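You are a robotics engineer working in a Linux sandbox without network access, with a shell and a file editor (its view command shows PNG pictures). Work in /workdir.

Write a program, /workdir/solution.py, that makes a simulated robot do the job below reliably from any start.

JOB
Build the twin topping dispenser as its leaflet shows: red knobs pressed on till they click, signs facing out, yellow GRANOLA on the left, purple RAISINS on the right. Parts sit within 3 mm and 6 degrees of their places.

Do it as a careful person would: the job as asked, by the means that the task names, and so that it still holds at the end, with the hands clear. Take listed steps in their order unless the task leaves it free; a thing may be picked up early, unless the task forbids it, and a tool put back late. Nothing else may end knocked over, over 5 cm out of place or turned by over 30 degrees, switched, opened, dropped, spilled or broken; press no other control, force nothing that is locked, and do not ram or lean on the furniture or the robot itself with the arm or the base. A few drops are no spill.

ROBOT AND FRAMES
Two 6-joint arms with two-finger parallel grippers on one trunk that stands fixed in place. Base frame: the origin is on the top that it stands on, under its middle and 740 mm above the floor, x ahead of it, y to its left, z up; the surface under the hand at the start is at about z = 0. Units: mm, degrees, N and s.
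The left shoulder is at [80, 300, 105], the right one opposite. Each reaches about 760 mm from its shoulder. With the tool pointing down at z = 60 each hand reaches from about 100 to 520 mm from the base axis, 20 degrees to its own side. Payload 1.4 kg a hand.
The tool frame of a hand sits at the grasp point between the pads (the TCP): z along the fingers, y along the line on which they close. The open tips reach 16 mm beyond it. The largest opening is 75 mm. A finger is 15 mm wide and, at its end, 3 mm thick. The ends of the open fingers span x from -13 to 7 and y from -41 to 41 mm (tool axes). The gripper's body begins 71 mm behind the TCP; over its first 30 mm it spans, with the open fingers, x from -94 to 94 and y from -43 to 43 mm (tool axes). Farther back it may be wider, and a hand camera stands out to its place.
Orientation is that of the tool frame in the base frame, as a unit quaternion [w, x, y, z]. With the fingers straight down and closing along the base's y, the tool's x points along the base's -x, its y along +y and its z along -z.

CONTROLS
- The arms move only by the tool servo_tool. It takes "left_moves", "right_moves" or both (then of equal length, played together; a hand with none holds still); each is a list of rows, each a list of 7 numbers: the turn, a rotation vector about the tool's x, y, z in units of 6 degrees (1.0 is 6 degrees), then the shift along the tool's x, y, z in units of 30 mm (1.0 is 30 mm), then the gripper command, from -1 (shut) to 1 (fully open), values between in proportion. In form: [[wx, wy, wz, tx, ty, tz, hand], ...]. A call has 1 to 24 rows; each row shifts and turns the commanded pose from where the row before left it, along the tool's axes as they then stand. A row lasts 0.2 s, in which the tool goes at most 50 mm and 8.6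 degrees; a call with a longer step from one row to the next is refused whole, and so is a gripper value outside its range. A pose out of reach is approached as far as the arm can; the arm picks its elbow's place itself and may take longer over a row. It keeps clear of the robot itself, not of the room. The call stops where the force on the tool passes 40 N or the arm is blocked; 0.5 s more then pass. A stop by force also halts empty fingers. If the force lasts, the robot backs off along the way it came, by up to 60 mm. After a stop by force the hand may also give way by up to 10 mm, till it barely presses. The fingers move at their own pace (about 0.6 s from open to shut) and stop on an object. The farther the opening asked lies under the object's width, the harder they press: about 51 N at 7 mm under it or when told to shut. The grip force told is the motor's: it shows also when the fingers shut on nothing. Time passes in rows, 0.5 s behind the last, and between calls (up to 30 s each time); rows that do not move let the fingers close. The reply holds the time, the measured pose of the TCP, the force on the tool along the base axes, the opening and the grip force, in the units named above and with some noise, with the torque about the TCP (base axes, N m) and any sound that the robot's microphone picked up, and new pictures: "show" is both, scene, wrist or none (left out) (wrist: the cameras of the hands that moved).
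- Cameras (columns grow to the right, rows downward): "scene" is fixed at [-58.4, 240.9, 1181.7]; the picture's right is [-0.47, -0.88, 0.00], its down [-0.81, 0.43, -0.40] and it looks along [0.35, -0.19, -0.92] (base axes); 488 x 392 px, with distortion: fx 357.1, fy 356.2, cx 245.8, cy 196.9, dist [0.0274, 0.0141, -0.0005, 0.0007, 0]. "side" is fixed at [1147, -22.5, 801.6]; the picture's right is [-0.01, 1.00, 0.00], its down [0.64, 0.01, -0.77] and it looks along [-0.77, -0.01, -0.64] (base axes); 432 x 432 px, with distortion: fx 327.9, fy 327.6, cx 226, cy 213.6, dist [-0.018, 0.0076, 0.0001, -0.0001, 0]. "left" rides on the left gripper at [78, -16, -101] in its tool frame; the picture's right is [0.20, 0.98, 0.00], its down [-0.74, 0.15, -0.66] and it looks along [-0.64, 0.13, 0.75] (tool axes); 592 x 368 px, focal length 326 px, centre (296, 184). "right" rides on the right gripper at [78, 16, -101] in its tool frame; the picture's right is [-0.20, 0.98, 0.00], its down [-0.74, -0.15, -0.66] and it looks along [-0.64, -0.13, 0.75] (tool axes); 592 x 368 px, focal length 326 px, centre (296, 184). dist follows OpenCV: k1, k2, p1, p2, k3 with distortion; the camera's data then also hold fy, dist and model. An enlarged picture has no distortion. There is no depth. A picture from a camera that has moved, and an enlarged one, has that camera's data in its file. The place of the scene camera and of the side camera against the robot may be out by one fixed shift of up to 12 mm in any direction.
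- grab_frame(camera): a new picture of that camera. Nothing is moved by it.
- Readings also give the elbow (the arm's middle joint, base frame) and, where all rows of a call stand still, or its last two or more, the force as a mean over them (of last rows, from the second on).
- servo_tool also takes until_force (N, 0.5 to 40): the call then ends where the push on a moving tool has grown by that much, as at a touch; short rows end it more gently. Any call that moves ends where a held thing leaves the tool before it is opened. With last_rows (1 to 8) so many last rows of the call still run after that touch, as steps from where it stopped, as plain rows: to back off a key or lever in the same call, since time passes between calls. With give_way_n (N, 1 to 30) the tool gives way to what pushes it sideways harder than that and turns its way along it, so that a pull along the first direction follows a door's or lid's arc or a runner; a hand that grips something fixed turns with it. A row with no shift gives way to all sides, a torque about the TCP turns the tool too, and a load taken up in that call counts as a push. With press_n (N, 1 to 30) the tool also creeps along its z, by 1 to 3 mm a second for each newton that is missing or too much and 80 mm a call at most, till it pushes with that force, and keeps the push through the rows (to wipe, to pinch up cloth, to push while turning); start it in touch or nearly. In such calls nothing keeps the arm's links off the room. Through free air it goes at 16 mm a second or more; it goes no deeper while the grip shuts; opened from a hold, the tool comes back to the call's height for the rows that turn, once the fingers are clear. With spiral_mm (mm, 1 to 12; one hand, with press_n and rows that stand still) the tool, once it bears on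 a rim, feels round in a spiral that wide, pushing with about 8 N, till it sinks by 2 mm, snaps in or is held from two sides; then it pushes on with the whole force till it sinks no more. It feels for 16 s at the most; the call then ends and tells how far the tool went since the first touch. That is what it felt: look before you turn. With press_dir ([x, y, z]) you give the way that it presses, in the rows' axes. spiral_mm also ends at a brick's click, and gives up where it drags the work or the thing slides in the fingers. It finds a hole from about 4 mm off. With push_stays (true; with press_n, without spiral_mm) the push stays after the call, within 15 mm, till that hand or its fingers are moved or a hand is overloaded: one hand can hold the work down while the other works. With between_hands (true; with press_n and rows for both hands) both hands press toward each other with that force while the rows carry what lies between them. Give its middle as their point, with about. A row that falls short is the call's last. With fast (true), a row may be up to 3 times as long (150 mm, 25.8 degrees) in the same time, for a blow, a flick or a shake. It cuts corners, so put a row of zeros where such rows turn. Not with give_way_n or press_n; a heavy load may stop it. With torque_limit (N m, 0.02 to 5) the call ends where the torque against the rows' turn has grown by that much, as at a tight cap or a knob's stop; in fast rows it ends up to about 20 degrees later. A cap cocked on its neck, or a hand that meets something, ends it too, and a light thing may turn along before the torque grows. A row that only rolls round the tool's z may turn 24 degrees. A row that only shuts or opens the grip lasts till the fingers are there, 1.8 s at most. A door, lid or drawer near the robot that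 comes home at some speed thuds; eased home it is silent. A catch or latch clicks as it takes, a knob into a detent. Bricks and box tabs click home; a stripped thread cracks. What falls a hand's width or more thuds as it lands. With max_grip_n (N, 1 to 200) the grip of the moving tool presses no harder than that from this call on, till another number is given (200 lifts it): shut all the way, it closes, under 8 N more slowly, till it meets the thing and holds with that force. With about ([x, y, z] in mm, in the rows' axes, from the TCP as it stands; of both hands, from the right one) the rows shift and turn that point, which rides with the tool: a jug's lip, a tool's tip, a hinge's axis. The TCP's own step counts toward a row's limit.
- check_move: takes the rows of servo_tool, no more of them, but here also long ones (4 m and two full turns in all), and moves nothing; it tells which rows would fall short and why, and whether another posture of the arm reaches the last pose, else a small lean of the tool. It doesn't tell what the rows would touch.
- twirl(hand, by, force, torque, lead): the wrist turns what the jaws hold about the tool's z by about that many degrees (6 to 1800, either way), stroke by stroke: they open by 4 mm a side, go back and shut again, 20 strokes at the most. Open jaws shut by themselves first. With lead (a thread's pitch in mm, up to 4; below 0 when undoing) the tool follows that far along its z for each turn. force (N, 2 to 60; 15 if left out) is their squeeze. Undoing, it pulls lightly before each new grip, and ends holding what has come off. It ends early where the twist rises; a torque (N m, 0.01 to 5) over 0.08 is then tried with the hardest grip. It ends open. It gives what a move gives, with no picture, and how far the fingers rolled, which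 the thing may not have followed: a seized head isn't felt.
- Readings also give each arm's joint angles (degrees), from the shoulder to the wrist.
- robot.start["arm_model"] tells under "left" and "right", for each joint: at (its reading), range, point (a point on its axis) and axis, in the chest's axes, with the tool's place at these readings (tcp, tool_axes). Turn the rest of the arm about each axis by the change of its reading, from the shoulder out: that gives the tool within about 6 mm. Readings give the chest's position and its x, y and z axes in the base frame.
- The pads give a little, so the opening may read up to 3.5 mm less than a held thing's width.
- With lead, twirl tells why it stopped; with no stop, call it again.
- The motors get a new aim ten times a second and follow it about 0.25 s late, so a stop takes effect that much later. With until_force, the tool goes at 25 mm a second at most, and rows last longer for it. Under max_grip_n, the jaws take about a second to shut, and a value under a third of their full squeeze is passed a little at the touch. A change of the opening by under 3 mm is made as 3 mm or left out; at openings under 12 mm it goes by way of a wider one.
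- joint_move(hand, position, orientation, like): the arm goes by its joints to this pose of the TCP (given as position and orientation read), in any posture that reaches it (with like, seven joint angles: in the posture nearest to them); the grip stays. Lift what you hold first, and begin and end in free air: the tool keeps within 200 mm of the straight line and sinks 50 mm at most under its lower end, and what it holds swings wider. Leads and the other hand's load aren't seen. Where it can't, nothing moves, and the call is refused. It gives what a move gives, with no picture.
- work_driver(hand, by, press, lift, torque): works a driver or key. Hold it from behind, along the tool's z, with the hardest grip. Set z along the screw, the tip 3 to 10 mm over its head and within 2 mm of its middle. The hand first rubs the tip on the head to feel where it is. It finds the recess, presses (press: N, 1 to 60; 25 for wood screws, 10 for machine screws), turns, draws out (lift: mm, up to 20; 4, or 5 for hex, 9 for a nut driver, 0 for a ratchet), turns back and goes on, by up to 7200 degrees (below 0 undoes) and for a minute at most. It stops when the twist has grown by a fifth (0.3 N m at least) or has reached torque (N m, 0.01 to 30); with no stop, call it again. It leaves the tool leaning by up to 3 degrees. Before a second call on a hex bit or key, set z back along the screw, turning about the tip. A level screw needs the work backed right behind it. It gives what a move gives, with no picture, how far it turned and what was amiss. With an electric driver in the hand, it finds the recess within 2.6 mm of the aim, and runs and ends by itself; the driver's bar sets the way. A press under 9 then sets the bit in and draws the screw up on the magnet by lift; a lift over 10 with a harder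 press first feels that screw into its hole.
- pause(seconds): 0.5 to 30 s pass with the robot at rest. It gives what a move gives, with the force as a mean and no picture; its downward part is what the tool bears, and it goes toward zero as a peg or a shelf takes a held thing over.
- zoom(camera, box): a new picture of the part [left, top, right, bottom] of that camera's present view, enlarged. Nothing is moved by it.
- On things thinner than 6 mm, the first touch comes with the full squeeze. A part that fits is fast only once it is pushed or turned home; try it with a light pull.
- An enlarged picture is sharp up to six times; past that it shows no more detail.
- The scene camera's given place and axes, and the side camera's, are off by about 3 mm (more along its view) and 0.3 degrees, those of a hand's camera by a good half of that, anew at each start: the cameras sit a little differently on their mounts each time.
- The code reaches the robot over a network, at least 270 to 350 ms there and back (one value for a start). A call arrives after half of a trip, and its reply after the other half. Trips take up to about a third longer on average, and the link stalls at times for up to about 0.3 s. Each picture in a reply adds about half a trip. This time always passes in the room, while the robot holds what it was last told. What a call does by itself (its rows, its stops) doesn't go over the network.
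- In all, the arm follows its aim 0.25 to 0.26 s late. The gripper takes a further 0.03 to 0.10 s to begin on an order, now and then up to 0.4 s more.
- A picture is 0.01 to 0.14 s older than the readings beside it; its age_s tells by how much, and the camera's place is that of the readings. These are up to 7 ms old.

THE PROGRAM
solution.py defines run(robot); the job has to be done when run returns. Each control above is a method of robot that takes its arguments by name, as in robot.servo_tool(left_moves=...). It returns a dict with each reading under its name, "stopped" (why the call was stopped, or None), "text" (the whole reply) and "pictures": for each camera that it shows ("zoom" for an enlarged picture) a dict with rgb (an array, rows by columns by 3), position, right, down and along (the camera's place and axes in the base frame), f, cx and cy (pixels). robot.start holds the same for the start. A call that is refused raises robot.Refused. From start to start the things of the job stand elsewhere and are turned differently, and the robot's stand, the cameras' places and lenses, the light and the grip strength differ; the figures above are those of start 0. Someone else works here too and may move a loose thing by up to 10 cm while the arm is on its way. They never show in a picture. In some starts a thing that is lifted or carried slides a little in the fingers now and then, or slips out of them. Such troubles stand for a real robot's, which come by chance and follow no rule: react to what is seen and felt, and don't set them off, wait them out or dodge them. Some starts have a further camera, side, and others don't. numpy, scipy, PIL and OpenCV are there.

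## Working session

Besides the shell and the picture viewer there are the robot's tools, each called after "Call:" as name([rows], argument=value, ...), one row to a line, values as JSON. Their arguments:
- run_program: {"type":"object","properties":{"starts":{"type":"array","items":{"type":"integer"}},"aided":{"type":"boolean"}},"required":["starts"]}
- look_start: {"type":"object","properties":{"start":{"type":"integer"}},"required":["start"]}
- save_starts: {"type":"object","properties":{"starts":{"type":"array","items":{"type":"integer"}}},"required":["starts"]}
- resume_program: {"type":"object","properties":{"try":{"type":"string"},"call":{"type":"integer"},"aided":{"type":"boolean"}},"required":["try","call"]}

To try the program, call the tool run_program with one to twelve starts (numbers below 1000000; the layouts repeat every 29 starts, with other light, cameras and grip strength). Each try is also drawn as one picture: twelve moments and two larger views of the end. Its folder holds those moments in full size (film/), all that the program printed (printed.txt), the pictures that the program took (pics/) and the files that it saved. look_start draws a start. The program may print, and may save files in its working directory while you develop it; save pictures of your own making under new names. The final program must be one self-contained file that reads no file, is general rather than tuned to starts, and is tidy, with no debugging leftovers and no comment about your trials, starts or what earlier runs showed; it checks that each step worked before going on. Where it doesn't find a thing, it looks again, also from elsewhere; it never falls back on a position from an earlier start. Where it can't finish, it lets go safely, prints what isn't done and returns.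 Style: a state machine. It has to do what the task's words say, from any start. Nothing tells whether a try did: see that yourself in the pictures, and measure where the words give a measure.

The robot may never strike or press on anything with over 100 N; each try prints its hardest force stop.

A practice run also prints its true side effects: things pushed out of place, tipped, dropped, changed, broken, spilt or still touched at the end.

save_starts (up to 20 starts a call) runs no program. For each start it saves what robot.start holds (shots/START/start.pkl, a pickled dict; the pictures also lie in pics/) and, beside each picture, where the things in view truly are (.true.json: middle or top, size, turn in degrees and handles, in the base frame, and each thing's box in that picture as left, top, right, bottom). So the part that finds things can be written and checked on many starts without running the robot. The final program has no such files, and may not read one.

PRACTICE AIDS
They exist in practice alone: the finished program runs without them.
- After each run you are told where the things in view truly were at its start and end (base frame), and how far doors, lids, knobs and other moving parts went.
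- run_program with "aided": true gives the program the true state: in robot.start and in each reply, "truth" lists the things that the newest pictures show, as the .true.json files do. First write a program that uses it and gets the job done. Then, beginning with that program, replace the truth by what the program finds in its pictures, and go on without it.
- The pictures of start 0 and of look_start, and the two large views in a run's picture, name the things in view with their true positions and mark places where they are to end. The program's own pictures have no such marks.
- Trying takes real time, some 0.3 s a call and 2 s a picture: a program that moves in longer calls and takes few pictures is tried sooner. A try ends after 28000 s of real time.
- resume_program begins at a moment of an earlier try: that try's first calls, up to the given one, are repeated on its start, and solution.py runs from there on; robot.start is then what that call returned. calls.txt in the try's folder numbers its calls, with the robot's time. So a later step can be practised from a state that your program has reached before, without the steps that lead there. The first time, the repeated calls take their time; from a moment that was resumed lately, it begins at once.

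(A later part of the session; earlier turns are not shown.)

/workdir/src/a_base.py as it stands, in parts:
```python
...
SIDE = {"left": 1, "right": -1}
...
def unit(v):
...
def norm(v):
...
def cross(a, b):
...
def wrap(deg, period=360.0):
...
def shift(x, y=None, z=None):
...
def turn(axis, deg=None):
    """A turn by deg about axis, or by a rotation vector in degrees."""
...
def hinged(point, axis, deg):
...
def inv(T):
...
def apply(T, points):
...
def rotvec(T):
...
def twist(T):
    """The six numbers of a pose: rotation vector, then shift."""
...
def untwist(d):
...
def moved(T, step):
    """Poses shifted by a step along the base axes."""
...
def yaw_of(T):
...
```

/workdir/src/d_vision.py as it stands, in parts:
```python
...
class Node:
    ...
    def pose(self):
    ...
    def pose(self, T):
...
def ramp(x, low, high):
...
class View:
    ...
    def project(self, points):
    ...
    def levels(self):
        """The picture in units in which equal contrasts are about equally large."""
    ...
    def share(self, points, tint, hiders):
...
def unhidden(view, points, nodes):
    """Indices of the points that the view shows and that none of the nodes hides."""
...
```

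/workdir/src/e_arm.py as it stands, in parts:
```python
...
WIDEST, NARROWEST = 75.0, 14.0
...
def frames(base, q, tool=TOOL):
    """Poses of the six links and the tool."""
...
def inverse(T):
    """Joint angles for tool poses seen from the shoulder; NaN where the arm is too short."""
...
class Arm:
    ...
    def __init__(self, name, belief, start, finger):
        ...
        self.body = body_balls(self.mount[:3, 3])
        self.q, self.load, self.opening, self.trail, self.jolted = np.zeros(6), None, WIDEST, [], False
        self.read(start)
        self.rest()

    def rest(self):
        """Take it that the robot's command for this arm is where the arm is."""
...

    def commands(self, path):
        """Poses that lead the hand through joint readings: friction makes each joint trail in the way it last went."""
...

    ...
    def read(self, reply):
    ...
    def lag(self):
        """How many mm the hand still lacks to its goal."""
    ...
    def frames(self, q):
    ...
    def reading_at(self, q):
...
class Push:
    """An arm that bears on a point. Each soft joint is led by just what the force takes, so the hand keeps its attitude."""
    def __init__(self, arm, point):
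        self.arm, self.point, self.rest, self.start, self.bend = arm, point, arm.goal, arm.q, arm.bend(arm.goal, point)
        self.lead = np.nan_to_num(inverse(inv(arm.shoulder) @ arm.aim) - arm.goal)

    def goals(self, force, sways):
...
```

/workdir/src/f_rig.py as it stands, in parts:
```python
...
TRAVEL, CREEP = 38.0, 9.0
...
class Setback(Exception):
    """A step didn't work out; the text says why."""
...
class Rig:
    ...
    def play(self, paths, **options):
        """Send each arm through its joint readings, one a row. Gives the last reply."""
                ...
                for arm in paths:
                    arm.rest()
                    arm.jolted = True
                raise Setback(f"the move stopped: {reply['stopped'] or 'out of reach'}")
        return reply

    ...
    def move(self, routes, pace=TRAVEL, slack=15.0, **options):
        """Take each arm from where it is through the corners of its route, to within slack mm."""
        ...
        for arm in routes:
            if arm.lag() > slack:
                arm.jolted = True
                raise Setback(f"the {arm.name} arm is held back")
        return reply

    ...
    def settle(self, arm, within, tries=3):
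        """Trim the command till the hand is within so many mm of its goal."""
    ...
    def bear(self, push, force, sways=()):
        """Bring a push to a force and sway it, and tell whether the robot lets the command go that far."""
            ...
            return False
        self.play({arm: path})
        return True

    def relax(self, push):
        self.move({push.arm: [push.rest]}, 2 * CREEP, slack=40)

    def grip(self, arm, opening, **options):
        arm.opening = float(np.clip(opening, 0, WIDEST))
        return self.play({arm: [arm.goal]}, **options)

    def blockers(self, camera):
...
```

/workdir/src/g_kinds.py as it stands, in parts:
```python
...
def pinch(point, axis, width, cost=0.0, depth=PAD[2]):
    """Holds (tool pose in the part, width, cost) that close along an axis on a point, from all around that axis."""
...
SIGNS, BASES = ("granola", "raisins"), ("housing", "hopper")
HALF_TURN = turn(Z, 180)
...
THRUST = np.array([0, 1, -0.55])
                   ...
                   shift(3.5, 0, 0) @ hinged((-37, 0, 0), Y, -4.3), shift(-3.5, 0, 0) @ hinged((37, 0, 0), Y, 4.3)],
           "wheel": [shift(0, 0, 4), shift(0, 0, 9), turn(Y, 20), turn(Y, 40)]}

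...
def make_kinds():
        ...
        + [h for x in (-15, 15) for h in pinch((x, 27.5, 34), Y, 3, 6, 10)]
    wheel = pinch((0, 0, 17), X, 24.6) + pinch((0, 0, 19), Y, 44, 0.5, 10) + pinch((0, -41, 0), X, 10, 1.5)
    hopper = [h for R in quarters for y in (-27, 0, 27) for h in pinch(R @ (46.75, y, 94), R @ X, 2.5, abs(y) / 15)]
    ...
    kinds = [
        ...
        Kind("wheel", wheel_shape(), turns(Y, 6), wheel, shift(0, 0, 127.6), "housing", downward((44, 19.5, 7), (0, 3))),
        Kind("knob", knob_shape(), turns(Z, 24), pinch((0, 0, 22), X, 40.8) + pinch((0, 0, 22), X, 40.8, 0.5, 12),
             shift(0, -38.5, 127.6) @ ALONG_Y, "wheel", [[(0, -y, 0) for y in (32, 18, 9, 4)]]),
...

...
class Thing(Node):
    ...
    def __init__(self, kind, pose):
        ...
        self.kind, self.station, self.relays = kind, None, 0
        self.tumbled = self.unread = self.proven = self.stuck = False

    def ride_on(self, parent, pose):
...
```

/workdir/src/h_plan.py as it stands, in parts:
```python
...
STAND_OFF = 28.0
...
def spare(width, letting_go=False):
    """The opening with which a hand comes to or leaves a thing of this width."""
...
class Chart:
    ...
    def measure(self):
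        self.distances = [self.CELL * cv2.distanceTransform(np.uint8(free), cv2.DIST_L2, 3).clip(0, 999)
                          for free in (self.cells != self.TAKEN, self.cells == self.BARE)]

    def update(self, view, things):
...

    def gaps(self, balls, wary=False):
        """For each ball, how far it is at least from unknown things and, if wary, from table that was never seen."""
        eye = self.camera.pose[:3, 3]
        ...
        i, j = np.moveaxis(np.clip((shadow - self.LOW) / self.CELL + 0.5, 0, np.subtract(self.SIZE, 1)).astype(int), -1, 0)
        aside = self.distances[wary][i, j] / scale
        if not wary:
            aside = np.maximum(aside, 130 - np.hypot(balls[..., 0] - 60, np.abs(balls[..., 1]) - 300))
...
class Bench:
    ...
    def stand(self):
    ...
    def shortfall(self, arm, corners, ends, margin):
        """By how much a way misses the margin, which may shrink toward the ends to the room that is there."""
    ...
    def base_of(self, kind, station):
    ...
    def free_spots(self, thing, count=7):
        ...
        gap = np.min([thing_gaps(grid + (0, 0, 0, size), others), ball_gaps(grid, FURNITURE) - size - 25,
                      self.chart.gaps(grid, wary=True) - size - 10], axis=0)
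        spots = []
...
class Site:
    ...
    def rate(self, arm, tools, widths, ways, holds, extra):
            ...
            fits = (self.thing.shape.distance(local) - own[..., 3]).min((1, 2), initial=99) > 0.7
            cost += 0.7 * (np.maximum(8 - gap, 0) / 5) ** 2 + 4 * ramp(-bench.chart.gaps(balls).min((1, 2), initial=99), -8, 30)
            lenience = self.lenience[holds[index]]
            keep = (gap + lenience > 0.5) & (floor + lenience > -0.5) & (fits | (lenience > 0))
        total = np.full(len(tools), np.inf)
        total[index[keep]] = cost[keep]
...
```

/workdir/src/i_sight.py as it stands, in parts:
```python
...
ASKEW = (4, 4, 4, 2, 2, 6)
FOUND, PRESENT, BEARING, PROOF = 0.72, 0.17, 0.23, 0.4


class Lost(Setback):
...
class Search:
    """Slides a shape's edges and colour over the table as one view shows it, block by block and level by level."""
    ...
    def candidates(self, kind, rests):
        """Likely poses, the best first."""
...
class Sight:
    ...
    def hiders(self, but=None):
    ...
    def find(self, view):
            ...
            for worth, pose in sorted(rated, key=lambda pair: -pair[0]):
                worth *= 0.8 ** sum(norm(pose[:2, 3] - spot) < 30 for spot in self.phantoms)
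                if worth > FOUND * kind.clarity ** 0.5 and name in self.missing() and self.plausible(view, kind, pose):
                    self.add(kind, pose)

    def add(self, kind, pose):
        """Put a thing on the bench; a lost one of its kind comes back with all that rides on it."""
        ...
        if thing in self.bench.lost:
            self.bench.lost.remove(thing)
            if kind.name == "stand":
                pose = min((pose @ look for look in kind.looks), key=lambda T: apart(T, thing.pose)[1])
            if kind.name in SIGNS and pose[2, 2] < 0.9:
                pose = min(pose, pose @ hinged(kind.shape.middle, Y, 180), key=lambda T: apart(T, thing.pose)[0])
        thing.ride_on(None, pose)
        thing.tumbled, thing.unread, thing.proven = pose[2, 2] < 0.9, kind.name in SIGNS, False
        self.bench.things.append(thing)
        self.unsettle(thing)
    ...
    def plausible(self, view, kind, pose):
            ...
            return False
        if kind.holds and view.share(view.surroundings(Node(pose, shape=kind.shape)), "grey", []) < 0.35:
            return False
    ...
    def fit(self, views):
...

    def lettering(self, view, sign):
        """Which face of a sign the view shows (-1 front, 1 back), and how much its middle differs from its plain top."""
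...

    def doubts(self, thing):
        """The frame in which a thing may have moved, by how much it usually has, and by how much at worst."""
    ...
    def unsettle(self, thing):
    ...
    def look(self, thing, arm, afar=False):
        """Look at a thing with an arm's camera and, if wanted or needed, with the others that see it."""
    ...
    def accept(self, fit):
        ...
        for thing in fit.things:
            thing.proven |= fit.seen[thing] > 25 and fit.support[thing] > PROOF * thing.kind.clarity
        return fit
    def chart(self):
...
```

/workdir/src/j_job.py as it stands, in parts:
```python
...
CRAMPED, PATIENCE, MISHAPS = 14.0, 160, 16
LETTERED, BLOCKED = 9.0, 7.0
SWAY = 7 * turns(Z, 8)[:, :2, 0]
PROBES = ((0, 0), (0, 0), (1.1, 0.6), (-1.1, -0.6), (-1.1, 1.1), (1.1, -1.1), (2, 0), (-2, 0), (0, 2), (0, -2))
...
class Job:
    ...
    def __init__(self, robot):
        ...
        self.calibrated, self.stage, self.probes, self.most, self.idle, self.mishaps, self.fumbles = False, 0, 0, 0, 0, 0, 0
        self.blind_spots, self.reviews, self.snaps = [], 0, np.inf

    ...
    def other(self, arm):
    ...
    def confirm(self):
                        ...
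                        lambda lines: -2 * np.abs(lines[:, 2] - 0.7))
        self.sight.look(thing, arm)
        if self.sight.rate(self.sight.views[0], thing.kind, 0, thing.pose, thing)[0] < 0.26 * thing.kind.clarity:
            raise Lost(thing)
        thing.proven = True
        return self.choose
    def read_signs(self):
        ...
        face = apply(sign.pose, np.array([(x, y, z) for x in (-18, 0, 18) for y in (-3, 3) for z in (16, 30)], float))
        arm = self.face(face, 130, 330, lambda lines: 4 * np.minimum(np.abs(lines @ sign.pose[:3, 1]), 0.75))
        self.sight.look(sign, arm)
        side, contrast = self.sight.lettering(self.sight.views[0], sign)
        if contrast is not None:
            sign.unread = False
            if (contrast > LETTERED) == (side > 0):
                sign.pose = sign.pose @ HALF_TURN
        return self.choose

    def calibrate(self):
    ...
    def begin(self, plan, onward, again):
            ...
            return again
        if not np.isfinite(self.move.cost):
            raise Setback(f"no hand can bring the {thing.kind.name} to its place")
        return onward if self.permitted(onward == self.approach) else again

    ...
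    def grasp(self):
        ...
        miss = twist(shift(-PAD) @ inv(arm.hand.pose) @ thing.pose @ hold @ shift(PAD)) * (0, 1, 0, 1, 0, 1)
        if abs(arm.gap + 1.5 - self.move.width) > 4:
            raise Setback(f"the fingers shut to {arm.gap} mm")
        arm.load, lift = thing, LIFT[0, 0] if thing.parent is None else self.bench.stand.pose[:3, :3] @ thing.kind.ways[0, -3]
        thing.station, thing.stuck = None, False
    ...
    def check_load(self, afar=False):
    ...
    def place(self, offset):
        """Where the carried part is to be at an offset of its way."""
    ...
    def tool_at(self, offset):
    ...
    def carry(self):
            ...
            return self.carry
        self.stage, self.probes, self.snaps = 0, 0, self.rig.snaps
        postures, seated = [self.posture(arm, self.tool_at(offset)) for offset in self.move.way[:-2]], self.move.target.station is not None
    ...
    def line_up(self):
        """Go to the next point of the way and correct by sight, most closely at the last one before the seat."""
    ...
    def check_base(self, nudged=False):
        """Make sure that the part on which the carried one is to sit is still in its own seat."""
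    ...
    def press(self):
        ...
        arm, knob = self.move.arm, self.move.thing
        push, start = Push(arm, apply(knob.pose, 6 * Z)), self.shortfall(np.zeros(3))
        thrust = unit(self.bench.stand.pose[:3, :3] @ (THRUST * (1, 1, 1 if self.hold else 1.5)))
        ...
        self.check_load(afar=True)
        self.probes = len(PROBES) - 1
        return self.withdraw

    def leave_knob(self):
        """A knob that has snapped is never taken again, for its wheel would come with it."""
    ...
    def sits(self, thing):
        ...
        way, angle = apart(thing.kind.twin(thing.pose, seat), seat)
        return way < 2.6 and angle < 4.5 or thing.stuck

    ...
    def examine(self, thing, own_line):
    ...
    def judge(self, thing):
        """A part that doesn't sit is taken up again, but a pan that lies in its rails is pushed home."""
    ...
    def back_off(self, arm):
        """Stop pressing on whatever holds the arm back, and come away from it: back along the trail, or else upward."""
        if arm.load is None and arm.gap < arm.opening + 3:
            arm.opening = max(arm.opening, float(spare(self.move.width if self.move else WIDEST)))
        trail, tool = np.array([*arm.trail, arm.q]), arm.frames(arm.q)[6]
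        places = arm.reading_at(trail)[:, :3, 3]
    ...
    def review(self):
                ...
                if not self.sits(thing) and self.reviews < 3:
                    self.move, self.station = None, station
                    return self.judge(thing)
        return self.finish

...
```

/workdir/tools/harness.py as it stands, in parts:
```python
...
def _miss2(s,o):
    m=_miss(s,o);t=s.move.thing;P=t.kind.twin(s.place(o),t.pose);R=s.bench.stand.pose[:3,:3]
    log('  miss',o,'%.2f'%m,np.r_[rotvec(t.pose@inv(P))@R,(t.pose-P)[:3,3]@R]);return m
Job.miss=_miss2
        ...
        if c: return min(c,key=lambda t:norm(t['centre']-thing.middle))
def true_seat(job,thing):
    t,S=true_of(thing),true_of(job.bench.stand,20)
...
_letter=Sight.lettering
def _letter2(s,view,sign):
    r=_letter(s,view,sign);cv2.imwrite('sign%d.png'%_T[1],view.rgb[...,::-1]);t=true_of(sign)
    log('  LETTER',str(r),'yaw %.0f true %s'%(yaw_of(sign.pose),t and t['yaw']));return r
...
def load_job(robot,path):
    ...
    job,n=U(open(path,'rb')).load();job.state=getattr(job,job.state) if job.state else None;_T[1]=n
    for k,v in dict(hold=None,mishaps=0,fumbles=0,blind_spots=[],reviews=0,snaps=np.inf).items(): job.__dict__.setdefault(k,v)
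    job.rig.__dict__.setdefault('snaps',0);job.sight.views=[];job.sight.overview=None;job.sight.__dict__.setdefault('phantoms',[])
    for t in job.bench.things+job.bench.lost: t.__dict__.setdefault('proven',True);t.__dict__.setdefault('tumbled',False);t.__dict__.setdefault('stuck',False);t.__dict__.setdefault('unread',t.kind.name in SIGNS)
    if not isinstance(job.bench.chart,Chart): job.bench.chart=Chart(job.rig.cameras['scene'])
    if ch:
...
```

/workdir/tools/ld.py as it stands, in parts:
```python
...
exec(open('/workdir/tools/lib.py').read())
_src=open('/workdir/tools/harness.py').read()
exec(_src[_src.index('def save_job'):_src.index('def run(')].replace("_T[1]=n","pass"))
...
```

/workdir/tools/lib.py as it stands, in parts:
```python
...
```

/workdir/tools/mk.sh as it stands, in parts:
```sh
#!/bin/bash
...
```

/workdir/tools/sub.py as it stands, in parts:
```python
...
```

```bash
cd /workdir; cp -r src /tmp/src031; cat > /tmp/e1.py <<'E'
exec(open('/workdir/tools/sub.py').read())
# 1 grasp / back_off
sub('j','''        if abs(arm.gap + 1.5 - self.move.width) > 4:
            raise Setback(f"the fingers shut to {arm.gap} mm")
''','''        gap = arm.gap
        if gap < 0.5 or not -4 < gap + 1.5 - self.move.width < 6.5:
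            self.rig.grip(arm, spare(max(gap, self.move.width)))
            raise Setback(f"the fingers shut to {gap} mm")
        self.move.width = max(self.move.width, gap + 1.5)
''')
sub('j','''        if arm.load is None and arm.gap < arm.opening + 3:
            arm.opening = max(arm.opening, float(spare(self.move.width if self.move else WIDEST)))
''','''        if arm.load is None and arm.gap > arm.opening + 1:
            arm.opening = float(spare(arm.gap))
''')
# 2 wheel, knob holds
sub('g','pinch((0, 0, 19), Y, 44, 0.5, 10)','pinch((9.25, 0, 16), Y, 44, 2, 10)')
sub('g','pinch((0, 0, 22), X, 40.8, 0.5, 12)','pinch((0, 0, 22), X, 40.8, 5, 12)')
# 5 drift
sub('e','''        self.q, self.load, self.opening, self.trail, self.jolted = np.zeros(6), None, WIDEST, [], False
''','''        self.q, self.load, self.opening, self.trail = np.zeros(6), None, WIDEST, []
        self.jolted = self.adrift = False
''')
sub('e','''    def commands(self, path):''','''    def catch_up(self):
        """The robot's own command may come away from the aim, most of all at a stop. In free air the reading tells how."""
        due, (spin, slide) = self.reading_at(self.goal + self.trim), (1, 1) if self.adrift else (0.2, 0.35)
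        error = twist(inv(due) @ self.reading)
        self.aim, self.adrift = self.aim @ untwist(error * np.repeat((spin, slide), 3)), False

    def commands(self, path):''')
sub('f','''                    arm.rest()
                    arm.jolted = True
''','''                    arm.rest()
                    arm.jolted = arm.adrift = True
''')
sub('f','''            if arm.lag() > slack:
                arm.jolted = True
                raise Setback(f"the {arm.name} arm is held back")
''','''            if arm.lag() > slack + 20 * arm.adrift:
                arm.jolted = arm.adrift = True
                raise Setback(f"the {arm.name} arm is held back")
            if pace == TRAVEL:
                arm.catch_up()
''')
sub('f','''        self.play({arm: path})
        return True

    def relax(self, push):
        self.move({push.arm: [push.rest]}, 2 * CREEP, slack=40)
''','''        self.play({arm: path})
        return True

    def relax(self, push):
        """Take a push back, unless the robot has done that itself at a stop."""
        arm = push.arm
        if not arm.jolted:
            self.move({arm: [push.rest]}, 2 * CREEP, slack=60)
        arm.trail, arm.jolted = push.trail, False
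''')
sub('e','''        self.lead = np.nan_to_num(inverse(inv(arm.shoulder) @ arm.aim) - arm.goal)
''','''        self.lead, self.trail = np.nan_to_num(inverse(inv(arm.shoulder) @ arm.aim) - arm.goal), arm.trail
''')
# 4 press
sub('j','''        push, start = Push(arm, apply(knob.pose, 6 * Z))''','''        push, start = Push(arm, apply(knob.pose, (6 + 5 * self.presses) * Z)), self.shortfall(np.zeros(3))
        thrust = unit(self.bench.stand.pose[:3, :3] @ (THRUST * (1, 1, 1 if self.hold else 1.5)))
        across = unit(cross(thrust, Z))
        sways = [*SWAY / (1 + self.presses) @ [across, cross(across, thrust)], np.zeros(3)]
        with contextlib.suppress(Setback):
            for force in np.arange(6, 43, 2.8):
                if not self.rig.bear(push, force * thrust, sways if force > 18 else ()) or self.rig.snaps > self.snaps \\
                        or norm(arm.force) > 33 + self.presses or self.shortfall(np.zeros(3)) < start - 16:
                    break
        self.rig.relax(push)
        if self.hold:
            self.rig.relax(self.hold)
            self.rig.line(self.hold.arm, moved(self.hold.arm.frames(self.hold.rest)[6], STAND_OFF * Z))
        self.sight.unsettle(self.bench.stand)
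        if self.rig.snaps > self.snaps:
            return self.leave_knob
        self.presses += 1
        self.check_load(afar=True)
        if self.presses % 3:
            self.rig.line(arm, self.tool_at(self.move.way[-1]), 6)
            self.rig.settle(arm, 1.2, 3)
            return self.brace
        self.presses, self.probes = 0, len(PROBES) - 1
        return self.withdraw

''','''    def leave_knob''')
sub('j','''self.stage, self.probes, self.snaps = 0, 0, self.rig.snaps''','''self.stage, self.probes, self.presses, self.snaps = 0, 0, 0, self.rig.snaps''')
sub('j','''        self.blind_spots, self.reviews, self.snaps = [], 0, np.inf''','''        self.blind_spots, self.reviews, self.presses, self.snaps = [], 0, 0, np.inf''')
sub('j','''        if self.presses % 3:''','''        if self.presses < 3:''')
sub('j','''        self.presses, self.probes = 0, len(PROBES) - 1''','''        self.probes = len(PROBES) - 1''')
# 6 clutter
sub('h','''        self.distances = [self.CELL * cv2.distanceTransform(np.uint8(free), cv2.DIST_L2, 3).clip(0, 999)
                          for free in (self.cells != self.TAKEN, self.cells == self.BARE)]
''','''        taken = np.uint8(self.cells == self.TAKEN)
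        bulky = cv2.morphologyEx(taken, cv2.MORPH_OPEN, cv2.getStructuringElement(cv2.MORPH_ELLIPSE, (11, 11)))
        self.distances = {name: self.CELL * cv2.distanceTransform(np.uint8(free), cv2.DIST_L2, 3).clip(0, 999)
                          for name, free in dict(taken=taken == 0, bulky=bulky == 0, doubtful=self.cells == self.BARE).items()}
''')
sub('h','''    def gaps(self, balls, wary=False):
        """For each ball, how far it is at least from unknown things and, if wary, from table that was never seen."""''','''    def gaps(self, balls, what="taken"):
        """For each ball, how far it is at least from unknown things, from the bulky ones alone, or from all that is
        doubtful, unseen table included."""''')
sub('h','''        aside = self.distances[wary][i, j] / scale
        if not wary:''','''        aside = self.distances[what][i, j] / scale
        if what != "doubtful":''')
sub('h','self.chart.gaps(grid, wary=True)','self.chart.gaps(grid, "doubtful")')
sub('h','''            cost += 0.7 * (np.maximum(8 - gap, 0) / 5) ** 2 + 4 * ramp(-bench.chart.gaps(balls).min((1, 2), initial=99), -8, 30)
''','''            cost += 0.7 * (np.maximum(8 - gap, 0) / 5) ** 2
            for what, most, start in (("taken", 3, -8), ("bulky", 9, 0)):
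                cost += most * ramp(-bench.chart.gaps(balls, what).min((1, 2), initial=99), start, 30)
''')
# 7, 8 phantoms, rests
sub('j','''        self.sight.look(thing, arm)
        if self.sight.rate(self.sight.views[0], thing.kind, 0, thing.pose, thing)[0] < 0.26 * thing.kind.clarity:
            raise Lost(thing)
''','''        if thing.fell:
            self.sight.reconsider(self.rig.view(arm.name), thing)
        self.sight.look(thing, arm)
        if not self.sight.convinces(thing):
            raise Lost(thing)
''')
sub('i','''    def add(self, kind, pose):''','''    def disfavour(self, pose):
        """Less is expected of a spot for each find there that came to nothing."""
        return 0.8 ** sum(norm(pose[:2, 3] - spot) < 30 for spot in self.phantoms)

    def convinces(self, thing):
        least = CONVINCING.get(thing.kind.name, 0.42) * self.disfavour(thing.pose)
        return self.rate(self.views[0], thing.kind, 0, thing.pose, thing)[0] > least

    def reconsider(self, view, thing):
        """A thing that fell may lie on another side than it seemed from afar."""
        kind = thing.kind
        near = [pose for _, pose in Search(view, 3.0).candidates(kind, kind.rests) if norm(apply(pose, kind.shape.middle) - thing.middle) < 35]
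        rated = [self.rate(view, kind, 0, pose, thing) for pose in (thing.pose, *near[:10])]
        thing.lie_at(max(rated, key=lambda pair: pair[0])[1])
        thing.fell = False
        self.unsettle(thing)

    def add(self, kind, pose):''')
sub('i','''                worth *= 0.8 ** sum(norm(pose[:2, 3] - spot) < 30 for spot in self.phantoms)
                if worth > FOUND''','''                if worth * self.disfavour(pose) > FOUND''')
sub('i','''            self.bench.lost.remove(thing)
''','''            self.bench.lost.remove(thing)
            thing.fell = len(kind.rests) > 1
''')
sub('i','''        thing.ride_on(None, pose)
        thing.tumbled, thing.unread, thing.proven = pose[2, 2] < 0.9, kind.name in SIGNS, False
''','''        thing.lie_at(pose)
        thing.proven = False
''')
sub('g','''        self.tumbled = self.unread = self.proven = self.stuck = False
''','''        self.fell = self.tumbled = self.unread = self.proven = self.stuck = False

    def lie_at(self, pose):
        self.ride_on(None, pose)
        self.tumbled, self.unread = pose[2, 2] < 0.9, self.kind.name in SIGNS
''')
sub('i','''FOUND, PRESENT, BEARING, PROOF = 0.72, 0.17, 0.23, 0.4
''','''FOUND, PRESENT, BEARING, PROOF = 0.72, 0.17, 0.23, 0.4
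CONVINCING = {"stand": 0.26, "pan": 0.26, "rack": 0.3, "hopper": 0.2, "leaflet": 0.2}
''')
sub('i','''            thing.proven |= fit.seen[thing] > 25 and fit.support[thing] > PROOF * thing.kind.clarity''','''            thing.proven |= fit.seen[thing] > 25 and fit.support[thing] > PROOF * thing.kind.clarity and not thing.fell''')
sub('i','''        if kind.holds and view.share(''','''        if kind.holds and np.hypot(pose[0, 3] - 60, abs(pose[1, 3]) - 300) > 700:
            return False
        if kind.holds and view.share(''')
sub('j','''        if not np.isfinite(self.move.cost):
            raise Setback(f"no hand can bring''','''        if not np.isfinite(self.move.cost):
            thing.proven, thing.fell = False, True
            raise Setback(f"no hand can bring''')
# 3 lettering
sub('i','''    def lettering(self, view, sign):''','''    def lettering(self, camera, sign):
        """Which face of a sign a camera has before it (-1 front, 1 back), and how many times streakier than its plain
        top its middle is. That is None if the face doesn't show well."""
        line = unit(apply(inv(sign.pose), self.rig.cameras[camera].pose[:3, 3]) - sign.shape.middle)
        face = np.sign(line[1])
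        points = apply(sign.pose, np.array([(x, 2.2 * face, z) for z in range(14, 32) for x in np.arange(-18, 18, 0.25)]))
        view = self.rig.view(camera, apply(sign.pose, 1.5 * sign.shape.hull - 0.5 * sign.shape.middle))
        if view is None or abs(line[1]) < 0.4 or len(unhidden(view, points[::6], self.hiders(sign))) < 0.9 * len(points[::6]):
            return face, None
        pixels = np.float32(view.project(points)[0]).reshape(18, -1, 2)
        rows = cv2.remap(view.levels(), pixels, None, cv2.INTER_LINEAR, borderMode=cv2.BORDER_REPLICATE).mean(2)
        streaks = (ndimage.gaussian_filter1d(rows, 1.5) - ndimage.gaussian_filter1d(rows, 7)).std(1)
        return face, np.sort(streaks[:8])[-3] / (np.median(streaks[11:]) + 0.5)

''','''    def doubts(self, thing):''')
sub('j','''        arm = self.face(face, 130, 330, lambda lines: 4 * np.minimum(np.abs(lines @ sign.pose[:3, 1]), 0.75))
''','''        arm = self.face(face, 130, 360, lambda lines: 8 * np.minimum(np.abs(lines @ sign.pose[:3, 1]), 0.65))
''')
sub('j','''        side, contrast = self.sight.lettering(self.sight.views[0], sign)
        if contrast is not None:
            sign.unread = False
            if (contrast > LETTERED) == (side > 0):
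                sign.pose = sign.pose @ HALF_TURN
        return self.choose
''','''        side, streaks = self.sight.lettering(arm.name, sign)
        if streaks is None:
            self.misreads += 1
            if self.misreads < 4:
                return self.choose
            print(f"the {sign.kind.name} sign can't be read; its face toward the robot is taken for the front")
            side, streaks = -np.sign(sign.pose[:3, 1] @ (X - Z)), np.inf
        if (streaks > LETTERED) == (side > 0):
            sign.pose = sign.pose @ HALF_TURN
        sign.unread, self.misreads = False, 0
        return self.choose
''')
sub('j','LETTERED, BLOCKED = 9.0, 7.0','LETTERED, BLOCKED = 2.2, 7.0')
sub('j','''self.blind_spots, self.reviews, self.presses, self.snaps = [], 0, 0, np.inf''','''self.blind_spots, self.reviews, self.presses, self.misreads, self.snaps = [], 0, 0, 0, np.inf''')
sub('j','''        return way < 2.6 and angle < 4.5 or thing.stuck''','''        return way < (6 if thing.kind.name in SIGNS else 2.6) and angle < 4.5 or thing.stuck''')
sub('g','''           "wheel": [shift(0, 0, 4), shift(0, 0, 9), turn(Y, 20), turn(Y, 40)]}''','''           "wheel": [shift(0, 0, 4), shift(0, 0, 9), turn(Y, 20), turn(Y, 40)],
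           **dict.fromkeys(SIGNS, [shift(0, 0, 12), shift(0, 0, 25)])}''')
sub('j','''                    self.move, self.station = None, station
                    return self.judge(thing)
''','''                    self.move, self.station = None, station
                    return self.examine(thing, unit(arm.camera.pose[:3, 3] - thing.middle))
''')
# harness
sub('tools/harness.py','''def _letter2(s,view,sign):
    r=_letter(s,view,sign);cv2.imwrite('sign%d.png'%_T[1],view.rgb[...,::-1]);t=true_of(sign)''','''def _letter2(s,view,sign):
    r=_letter(s,view,sign);t=true_of(sign)''')
sub('tools/harness.py','dict(hold=None,','dict(presses=0,misreads=0,hold=None,')
sub('tools/harness.py',"t.__dict__.setdefault('proven',True);","t.__dict__.setdefault('proven',True);t.__dict__.setdefault('fell',False);")
sub('tools/harness.py',"    if not isinstance(job.bench.chart,Chart)","    for a in job.rig.arms.values(): a.__dict__.setdefault('adrift',False)\n    if not isinstance(job.bench.chart,Chart)")
sub('tools/harness.py',"""np.r_[rotvec(t.pose@inv(P))@R,(t.pose-P)[:3,3]@R]);return m""","""np.r_[rotvec(t.pose@inv(P))@R,(t.pose-P)[:3,3]@R],true_rel(s,t) if _truth else '');return m""")
sub('tools/harness.py',"""def true_seat(job,thing):""","""def true_rel(job,thing):
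    b=job.bench.base_of(thing.kind,job.station) or job.bench.stand;t,B=true_of(thing),true_of(b,20)
    if not t or not B: return 'T?'
    R=job.bench.stand.pose[:3,:3];d=((t['centre']-np.array(B['centre']))-(thing.middle-b.middle))@R
    return 'Terr %s tilt %s/%s yaw %.0f/%.0f'%(d.round(1),t['tilt'],B['tilt'],wrap(t['yaw']-yaw_of(thing.pose),90),wrap(B['yaw']-yaw_of(b.pose),90))
def true_seat(job,thing):""")
E
python /tmp/e1.py && grep -n "centre" tools/dev.py | head; grep -n "def true_of" -A5 tools/harness.py; grep -n "middle" src/b_shape.py
```

```text
11:        T=flat(t['centre'][0],t['centre'][1],t['yaw']);out.append((k,T@shift(TRUE_OFF.get(k,(0,0,0)))))
64:def true_of(thing,back=4,within=40):
65-    for ts in _truth[::-1][:back]:
66-        c=[t for t in ts if TRUE_KIND.get(t['name'])==thing.kind.name and norm(t['centre']-thing.middle)<within]
67-        if c: return min(c,key=lambda t:norm(t['centre']-thing.middle))
68-def true_rel(job,thing):
69-    b=job.bench.base_of(thing.kind,job.station) or job.bench.stand;t,B=true_of(thing),true_of(b,20)
93:        self.middle, self.radius = (self.lower + self.upper) / 2, norm(self.upper - self.lower) / 2
97:        self.hider_middles = np.array([(p[2].max(0) + p[2].min(0)) / 2 for p in opaque])
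155:        offset = self.hider_middles - eye
```

```bash
cd /workdir; cat > tools/x5.py <<'E'

def experiment(job):
    for rnd in range(2):
        drive(job,lambda:job.state==job.insert and job.move.thing.kind.name in SIGNS)
        if not job.state: return
        m=job.move;arm,thing=m.arm,m.thing;twin0,way0=m.twin,m.way
        hop=job.bench.base_of(thing.kind,job.station)
        log('EXP hold',twist(inv(thing.local)),'w %.0f'%m.width,way0[-1])
        pts=apply(hop.pose,np.array([(x,y,z) for x in(-34,34) for y in(-58,-46) for z in(80,104)],float))
        for cam in SIDE: snap(job,'holder%d_%s'%(rnd,cam),cam,pts)
        for side in (1,-1):
            pts=apply(hop.pose,np.array([(side*x,y,z) for x in(18,33) for y in(-58,-46) for z in(86,100)],float))
            snap(job,'corner%d_%d'%(rnd,side),job.other(arm).name,pts)
        trials=[(0,0,dy) for dy in(.2,1.2,2.2,-.8,-1.8)]+[(0,dx,1.2) for dx in(1.3,-1.3,2.6,-2.6)]+[(6,0,dy) for dy in(.2,1.4,2.6)]+[(6,dx,1.6) for dx in(1.3,-1.3,2.6,-2.6)]
        try:
          for k,(lean,dx,dy) in enumerate(trials):
            m.twin=hinged((0,2,0),X,lean)@twin0
            m.way=np.array([(0,-11,42),(dx,dy,28.5),(dx,dy,20.5),(dx,dy,17)],float);job.stage,job.probes=1,0
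            try: nxt=job.line_up()
            except Setback as e: log('EXP',str(e));nxt=None
            if nxt==job.withdraw: log('EXP blocked')
            P=job.place(m.way[1]);R=job.bench.stand.pose[:3,:3];e0=(thing.pose-P)[:3,3]@R;t0=true_rel(job,thing)
            job.rig.line(arm,job.tool_at(m.way[2]),6);job.rig.settle(arm,1.2,1)
            s1=job.shortfall(m.way[2]);F=arm.force
            job.check_load(afar=True);job.check_base(nudged=True)
            log('EXP','IN ' if job.shortfall(m.way[2])<2.5 else 'OUT','lean %d'%lean,[dx,dy],'e0',e0,t0,'short %.1f/%.1f'%(s1,job.shortfall(m.way[2])),'e1',(thing.pose-job.place(m.way[2]))[:3,3]@R,true_rel(job,thing))
            if k in(0,10) or job.shortfall(m.way[2])>2.5 and k<5:
                snap(job,'in%d_%d'%(rnd,k),job.other(arm).name,apply(hop.pose,np.array([(x,y,z) for x in(-34,34) for y in(-58,-46) for z in(80,112)],float)))
            arm.trim=.5*arm.trim;job.rig.line(arm,job.tool_at(m.way[1]+2*Z));job.check_base(nudged=True)
        except Setback as e: log('EXP end',str(e))
        m.twin=hinged((0,2,0),X,5)@twin0;m.way=way0+(0,1.2,0);job.stage,job.probes=1,0;job.state=job.line_up
        drive(job,lambda:job.state==job.choose)
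    drive(job)
E
timeout 900 python tools/fake.py "[4,7]" 2>&1 | tail -5
```

```text
4 t835 cpu100 panR1 RpanR12 panR6 PpanR0 chuR2 RchuR6 chuR2 houR0 houR2 wheR1 wheR2 knoL2 RknoR5 knoR1 hopR2 RhopL5 hopR0 RgraR10 graR2 RraiR10 raiR2 covR0
7 t756 cpu33 panL1 RpanR7 panR2 chuR2 chuL2 houR0 houL0 wheR1 knoR1 hopR1 hopL1 graL2 raiL2 covR0 covL0
```

```bash
cd /workdir
tools/mk.sh "dict(tmax=1500,skip=('pan','chute','wheel','knob'),stop='cover')" tools/x5.py
```

```text
(no output)
```

Call:
run_program(starts=[33,46,49,36,38,54], aided=true)

```text
start 33: the program ran to its end; ended at 1341 s after 709 calls; force stops 0; side effects: none; picture: runs/032_start33/film.png
truly, at the start (base frame, mm): dispenser stand middle [342.0, -323.0, 54.0], turned -94.0 degrees; catch pan middle [302.0, 66.0, 11.0], turned -61.0 degrees; black chute middle [165.0, -281.0, 19.0], turned -13.0 degrees; wheel housing middle [234.0, -97.0, 20.0], turned -37.0 degrees; paddle wheel middle [492.0, -212.0, 21.0], turned -89.0 degrees; clear hopper middle [534.0, 55.0, 53.0], turned 99.0 degrees; granola sign middle [460.0, -287.0, 22.0], turned -91.0 degrees; hopper cover middle [401.0, -105.0, 16.0], turned -167.0 degrees; catch pan middle [378.0, -700.0, 11.0], turned 115.0 degrees; black chute middle [213.0, -588.0, 19.0], turned 161.0 degrees; wheel housing middle [337.0, -534.0, 20.0], turned -154.0 degrees; paddle wheel middle [485.0, -410.0, 21.0], turned -90.0 degrees; clear hopper middle [591.0, -628.0, 53.0], turned -178.0 degrees; raisins sign middle [512.0, -288.0, 22.0], turned -91.0 degrees; hopper cover middle [493.0, -509.0, 16.0], turned -178.0 degrees; red knob middle [43.0, -140.0, 15.0], turned -47.0 degrees
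truly, at the end (base frame, mm): dispenser stand middle [342.0, -323.0, 54.0], turned -94.0 degrees; catch pan middle [302.0, 66.0, 11.0], turned -61.0 degrees; black chute middle [165.0, -281.0, 19.0], turned -13.0 degrees; wheel housing middle [337.0, -389.0, 105.0], turned -94.0 degrees; paddle wheel middle [492.0, -212.0, 21.0], turned -89.0 degrees; clear hopper middle [198.0, -83.0, 53.0], turned 0.0 degrees; granola sign middle [460.0, -287.0, 22.0], turned -91.0 degrees; hopper cover middle [401.0, -105.0, 16.0], turned -167.0 degrees; catch pan middle [378.0, -700.0, 11.0], turned 115.0 degrees; black chute middle [213.0, -588.0, 19.0], turned 161.0 degrees; wheel housing middle [345.0, -258.0, 105.0], turned -94.0 degrees; paddle wheel middle [485.0, -410.0, 21.0], turned -90.0 degrees; clear hopper middle [555.0, 20.0, 53.0], turned -45.0 degrees; raisins sign middle [512.0, -288.0, 22.0], turned -91.0 degrees; hopper cover middle [493.0, -509.0, 16.0], turned -178.0 degrees; red knob middle [43.0, -140.0, 15.0], turned -47.0 degrees
placed 1 cpu 279 calls 709

start 46: the program ran to its end; ended at 1504 s after 943 calls; force stops 0; side effects: td hopper0 is still touched; picture: runs/032_start46/film.png
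truly, at the start (base frame, mm): dispenser stand middle [287.0, -4.0, 54.0], turned 87.0 degrees; catch pan middle [451.0, 339.0, 11.0], turned -177.0 degrees; black chute middle [202.0, 282.0, 19.0], turned -153.0 degrees; wheel housing middle [376.0, 197.0, 20.0], turned 132.0 degrees; paddle wheel middle [467.0, 104.0, 21.0], turned -89.0 degrees; clear hopper middle [598.0, 355.0, 53.0], turned -52.0 degrees; granola sign middle [468.0, -1.0, 22.0], turned -106.0 degrees; hopper cover middle [485.0, 195.0, 16.0], turned -90.0 degrees; catch pan middle [282.0, -380.0, 11.0], turned -75.0 degrees; black chute middle [119.0, 0.0, 19.0], turned -169.0 degrees; wheel housing middle [280.0, -255.0, 20.0], turned 19.0 degrees; paddle wheel middle [488.0, -98.0, 21.0], turned -94.0 degrees; clear hopper middle [525.0, -361.0, 53.0], turned -97.0 degrees; raisins sign middle [518.0, -16.0, 22.0], turned -106.0 degrees; hopper cover middle [443.0, -215.0, 16.0], turned 96.0 degrees; red knob middle [183.0, 175.0, 15.0], turned 92.0 degrees
truly, at the end (base frame, mm): dispenser stand middle [287.0, -4.0, 54.0], turned 87.0 degrees; catch pan middle [451.0, 339.0, 11.0], turned -177.0 degrees; black chute middle [202.0, 282.0, 19.0], turned -153.0 degrees; wheel housing middle [289.0, 62.0, 105.0], turned 88.0 degrees; paddle wheel middle [467.0, 104.0, 21.0], turned -89.0 degrees; clear hopper middle [184.0, -641.0, 418.0], turned -61.0 degrees; granola sign middle [468.0, -1.0, 22.0], turned -106.0 degrees; hopper cover middle [485.0, 195.0, 16.0], turned -90.0 degrees; catch pan middle [282.0, -380.0, 11.0], turned -75.0 degrees; black chute middle [119.0, 0.0, 19.0], turned -169.0 degrees; wheel housing middle [284.0, -70.0, 105.0], turned -92.0 degrees; paddle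 wheel middle [488.0, -98.0, 21.0], turned -94.0 degrees; clear hopper middle [293.0, 62.0, 170.0], turned 87.0 degrees; raisins sign middle [518.0, -16.0, 22.0], turned -106.0 degrees; hopper cover middle [443.0, -215.0, 16.0], turned 96.0 degrees; red knob middle [183.0, 175.0, 15.0], turned 92.0 degrees
TIMEUP
placed 3 cpu 292 calls 943

start 49: the program ran to its end; ended at 1492 s after 1103 calls; force stops 0; side effects: none; picture: runs/032_start49/film.png
truly, at the start (base frame, mm): dispenser stand middle [332.0, 129.0, 54.0], turned -88.0 degrees; catch pan middle [378.0, 473.0, 11.0], turned 18.0 degrees; black chute middle [155.0, 180.0, 19.0], turned 149.0 degrees; wheel housing middle [322.0, 341.0, 20.0], turned 84.0 degrees; paddle wheel middle [494.0, 190.0, 21.0], turned -108.0 degrees; clear hopper middle [603.0, 451.0, 53.0], turned 67.0 degrees; granola sign middle [461.0, 92.0, 22.0], turned -93.0 degrees; hopper cover middle [482.0, 304.0, 16.0], turned -87.0 degrees; catch pan middle [227.0, -282.0, 11.0], turned 178.0 degrees; black chute middle [331.0, -152.0, 19.0], turned 95.0 degrees; wheel housing middle [173.0, 75.0, 20.0], turned -118.0 degrees; paddle wheel middle [417.0, -43.0, 21.0], turned -92.0 degrees; clear hopper middle [512.0, -351.0, 53.0], turned -152.0 degrees; raisins sign middle [513.0, 89.0, 22.0], turned -93.0 degrees; hopper cover middle [433.0, -140.0, 16.0], turned -84.0 degrees; red knob middle [220.0, 411.0, 15.0], turned -127.0 degrees
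truly, at the end (base frame, mm): dispenser stand middle [332.0, 129.0, 54.0], turned -88.0 degrees; catch pan middle [378.0, 473.0, 11.0], turned 18.0 degrees; black chute middle [155.0, 180.0, 19.0], turned 149.0 degrees; wheel housing middle [330.0, 195.0, 105.0], turned 92.0 degrees; paddle wheel middle [494.0, 190.0, 21.0], turned -108.0 degrees; clear hopper middle [561.0, 444.0, 53.0], turned -10.0 degrees; granola sign middle [461.0, 92.0, 22.0], turned -93.0 degrees; hopper cover middle [482.0, 304.0, 16.0], turned -87.0 degrees; catch pan middle [227.0, -282.0, 11.0], turned 178.0 degrees; black chute middle [331.0, -152.0, 19.0], turned 95.0 degrees; wheel housing middle [335.0, 63.0, 105.0], turned -88.0 degrees; paddle wheel middle [417.0, -43.0, 21.0], turned -92.0 degrees; clear hopper middle [330.0, 62.0, 170.0], turned -88.0 degrees; raisins sign middle [513.0, 89.0, 22.0], turned -93.0 degrees; hopper cover middle [433.0, -140.0, 16.0], turned -84.0 degrees; red knob middle [220.0, 411.0, 15.0], turned -127.0 degrees
placed 2 cpu 200 calls 1103

start 36: the program ran to its end; ended at 1199 s after 1024 calls; force stops 0; side effects: td card1 is still touched; picture: runs/032_start36/film.png
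truly, at the start (base frame, mm): dispenser stand middle [267.0, -58.0, 54.0], turned -83.0 degrees; catch pan middle [256.0, 312.0, 11.0], turned -17.0 degrees; black chute middle [144.0, 128.0, 19.0], turned 179.0 degrees; wheel housing middle [33.0, 122.0, 20.0], turned 98.0 degrees; paddle wheel middle [450.0, 14.0, 21.0], turned -109.0 degrees; clear hopper middle [517.0, 269.0, 53.0], turned -74.0 degrees; granola sign middle [403.0, -77.0, 22.0], turned -95.0 degrees; hopper cover middle [334.0, 157.0, 16.0], turned -90.0 degrees; catch pan middle [358.0, -515.0, 11.0], turned -90.0 degrees; black chute middle [2.0, -167.0, 19.0], turned 93.0 degrees; wheel housing middle [203.0, -276.0, 20.0], turned 152.0 degrees; paddle wheel middle [447.0, -166.0, 21.0], turned -91.0 degrees; clear hopper middle [550.0, -401.0, 53.0], turned -112.0 degrees; raisins sign middle [455.0, -82.0, 22.0], turned -95.0 degrees; hopper cover middle [448.0, -260.0, 16.0], turned -90.0 degrees; red knob middle [66.0, -74.0, 15.0], turned 25.0 degrees
truly, at the end (base frame, mm): dispenser stand middle [267.0, -58.0, 54.0], turned -83.0 degrees; catch pan middle [256.0, 312.0, 11.0], turned -17.0 degrees; black chute middle [144.0, 128.0, 19.0], turned 179.0 degrees; wheel housing middle [260.0, 7.0, 105.0], turned -83.0 degrees; paddle wheel middle [450.0, 14.0, 21.0], turned -109.0 degrees; clear hopper middle [257.0, 6.0, 170.0], turned -83.0 degrees; granola sign middle [211.0, -1.0, 203.0], turned -83.0 degrees; hopper cover middle [334.0, 157.0, 16.0], turned -90.0 degrees; catch pan middle [358.0, -515.0, 11.0], turned -90.0 degrees; black chute middle [2.0, -167.0, 19.0], turned 93.0 degrees; wheel housing middle [275.0, -123.0, 105.0], turned 96.0 degrees; paddle wheel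 middle [447.0, -166.0, 21.0], turned -91.0 degrees; clear hopper middle [271.0, -124.0, 170.0], turned -84.0 degrees; raisins sign middle [224.0, -128.0, 237.0], turned -84.0 degrees; hopper cover middle [448.0, -260.0, 16.0], turned -90.0 degrees; red knob middle [66.0, -74.0, 15.0], turned 25.0 degrees
Traceback (most recent call last):
  File "solution.py", line 3086, in run
    if 'experiment' in globals(): experiment(job)
                                  ~~~~~~~~~~^^^^^
  File "solution.py", line 3104, in experiment
    for cam in SIDE: snap(job,'holder%d_%s'%(rnd,cam),cam,pts)
                     ~~~~^^^^^^^^^^^^^^^^^^^^^^^^^^^^^^^^^^^^^
  File "solution.py", line 3075, in snap
    cv2.imwrite(name+'.png',job.rig.view(cam,points).rgb[...,::-1])
                            ^^^^^^^^^^^^^^^^^^^^^^^^^^^^
AttributeError: 'NoneType' object has no attribute 'rgb'

placed 5 cpu 155 calls 1024

start 38: the program ran to its end; ended at 1507 s after 1054 calls; force stops 0; side effects: td hopper1 is still touched; picture: runs/032_start38/film.png
truly, at the start (base frame, mm): dispenser stand middle [306.0, -353.0, 54.0], turned 87.0 degrees; catch pan middle [308.0, 55.0, 11.0], turned -82.0 degrees; black chute middle [228.0, -145.0, 19.0], turned 49.0 degrees; wheel housing middle [82.0, -109.0, 20.0], turned -75.0 degrees; paddle wheel middle [452.0, -210.0, 21.0], turned -84.0 degrees; clear hopper middle [594.0, 32.0, 53.0], turned -83.0 degrees; granola sign middle [426.0, -292.0, 22.0], turned -93.0 degrees; hopper cover middle [463.0, -107.0, 16.0], turned 0.0 degrees; catch pan middle [216.0, -752.0, 11.0], turned 170.0 degrees; black chute middle [116.0, -592.0, 19.0], turned 178.0 degrees; wheel housing middle [158.0, -370.0, 20.0], turned -105.0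 degrees; paddle wheel middle [456.0, -456.0, 21.0], turned -72.0 degrees; clear hopper middle [607.0, -664.0, 53.0], turned -126.0 degrees; raisins sign middle [478.0, -295.0, 22.0], turned -93.0 degrees; hopper cover middle [399.0, -581.0, 16.0], turned -112.0 degrees; red knob middle [255.0, -41.0, 15.0], turned -81.0 degrees
truly, at the end (base frame, mm): dispenser stand middle [306.0, -353.0, 54.0], turned 87.0 degrees; catch pan middle [308.0, 55.0, 11.0], turned -82.0 degrees; black chute middle [228.0, -145.0, 19.0], turned 49.0 degrees; wheel housing middle [310.0, -288.0, 105.0], turned -93.0 degrees; paddle wheel middle [452.0, -210.0, 21.0], turned -84.0 degrees; clear hopper middle [248.0, -575.0, 53.0], turned -90.0 degrees; granola sign middle [426.0, -292.0, 22.0], turned -93.0 degrees; hopper cover middle [463.0, -107.0, 16.0], turned 0.0 degrees; catch pan middle [216.0, -752.0, 11.0], turned 170.0 degrees; black chute middle [116.0, -592.0, 19.0], turned 178.0 degrees; wheel housing middle [303.0, -418.0, 105.0], turned -93.0 degrees; paddle wheel middle [456.0, -456.0, 21.0], turned -72.0 degrees; clear hopper middle [538.0, -62.0, 142.0], turned 129.0 degrees; raisins sign middle [478.0, -295.0, 22.0], turned -93.0 degrees; hopper cover middle [399.0, -581.0, 16.0], turned -112.0 degrees; red knob middle [255.0, -41.0, 15.0], turned -81.0 degrees
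TIMEUP
placed 2 cpu 188 calls 1054

start 54: the program ran to its end; ended at 1062 s after 557 calls; force stops 0; side effects: none; picture: runs/032_start54/film.png
truly, at the start (base frame, mm): dispenser stand middle [323.0, 77.0, 54.0], turned -90.0 degrees; catch pan middle [327.0, 467.0, 11.0], turned 58.0 degrees; black chute middle [154.0, 384.0, 19.0], turned -62.0 degrees; wheel housing middle [284.0, 344.0, 20.0], turned 128.0 degrees; paddle wheel middle [477.0, 198.0, 21.0], turned -102.0 degrees; clear hopper middle [564.0, 485.0, 53.0], turned -63.0 degrees; granola sign middle [459.0, 97.0, 22.0], turned -98.0 degrees; hopper cover middle [403.0, 314.0, 16.0], turned -171.0 degrees; catch pan middle [328.0, -341.0, 11.0], turned 172.0 degrees; black chute middle [139.0, 26.0, 19.0], turned 84.0 degrees; wheel housing middle [123.0, -146.0, 20.0], turned 166.0 degrees; paddle wheel middle [462.0, 4.0, 21.0], turned -95.0 degrees; clear hopper middle [565.0, -194.0, 53.0], turned -124.0 degrees; raisins sign middle [510.0, 90.0, 22.0], turned -98.0 degrees; hopper cover middle [302.0, -143.0, 16.0], turned 7.0 degrees; red knob middle [222.0, 259.0, 15.0], turned 158.0 degrees
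truly, at the end (base frame, mm): dispenser stand middle [323.0, 77.0, 54.0], turned -90.0 degrees; catch pan middle [327.0, 467.0, 11.0], turned 58.0 degrees; black chute middle [154.0, 384.0, 19.0], turned -62.0 degrees; wheel housing middle [322.0, 142.0, 105.0], turned 90.0 degrees; paddle wheel middle [477.0, 198.0, 21.0], turned -102.0 degrees; clear hopper middle [530.0, 408.0, 53.0], turned -90.0 degrees; granola sign middle [459.0, 97.0, 22.0], turned -98.0 degrees; hopper cover middle [403.0, 314.0, 16.0], turned -171.0 degrees; catch pan middle [328.0, -341.0, 11.0], turned 172.0 degrees; black chute middle [139.0, 26.0, 19.0], turned 84.0 degrees; wheel housing middle [322.0, 10.0, 105.0], turned -90.0 degrees; paddle wheel middle [462.0, 4.0, 21.0], turned -95.0 degrees; clear hopper middle [565.0, -194.0, 53.0], turned -124.0 degrees; raisins sign middle [510.0, 90.0, 22.0], turned -98.0 degrees; hopper cover middle [302.0, -143.0, 16.0], turned 7.0 degrees; red knob middle [222.0, 259.0, 15.0], turned 158.0 degrees
placed 1 cpu 143 calls 557
```

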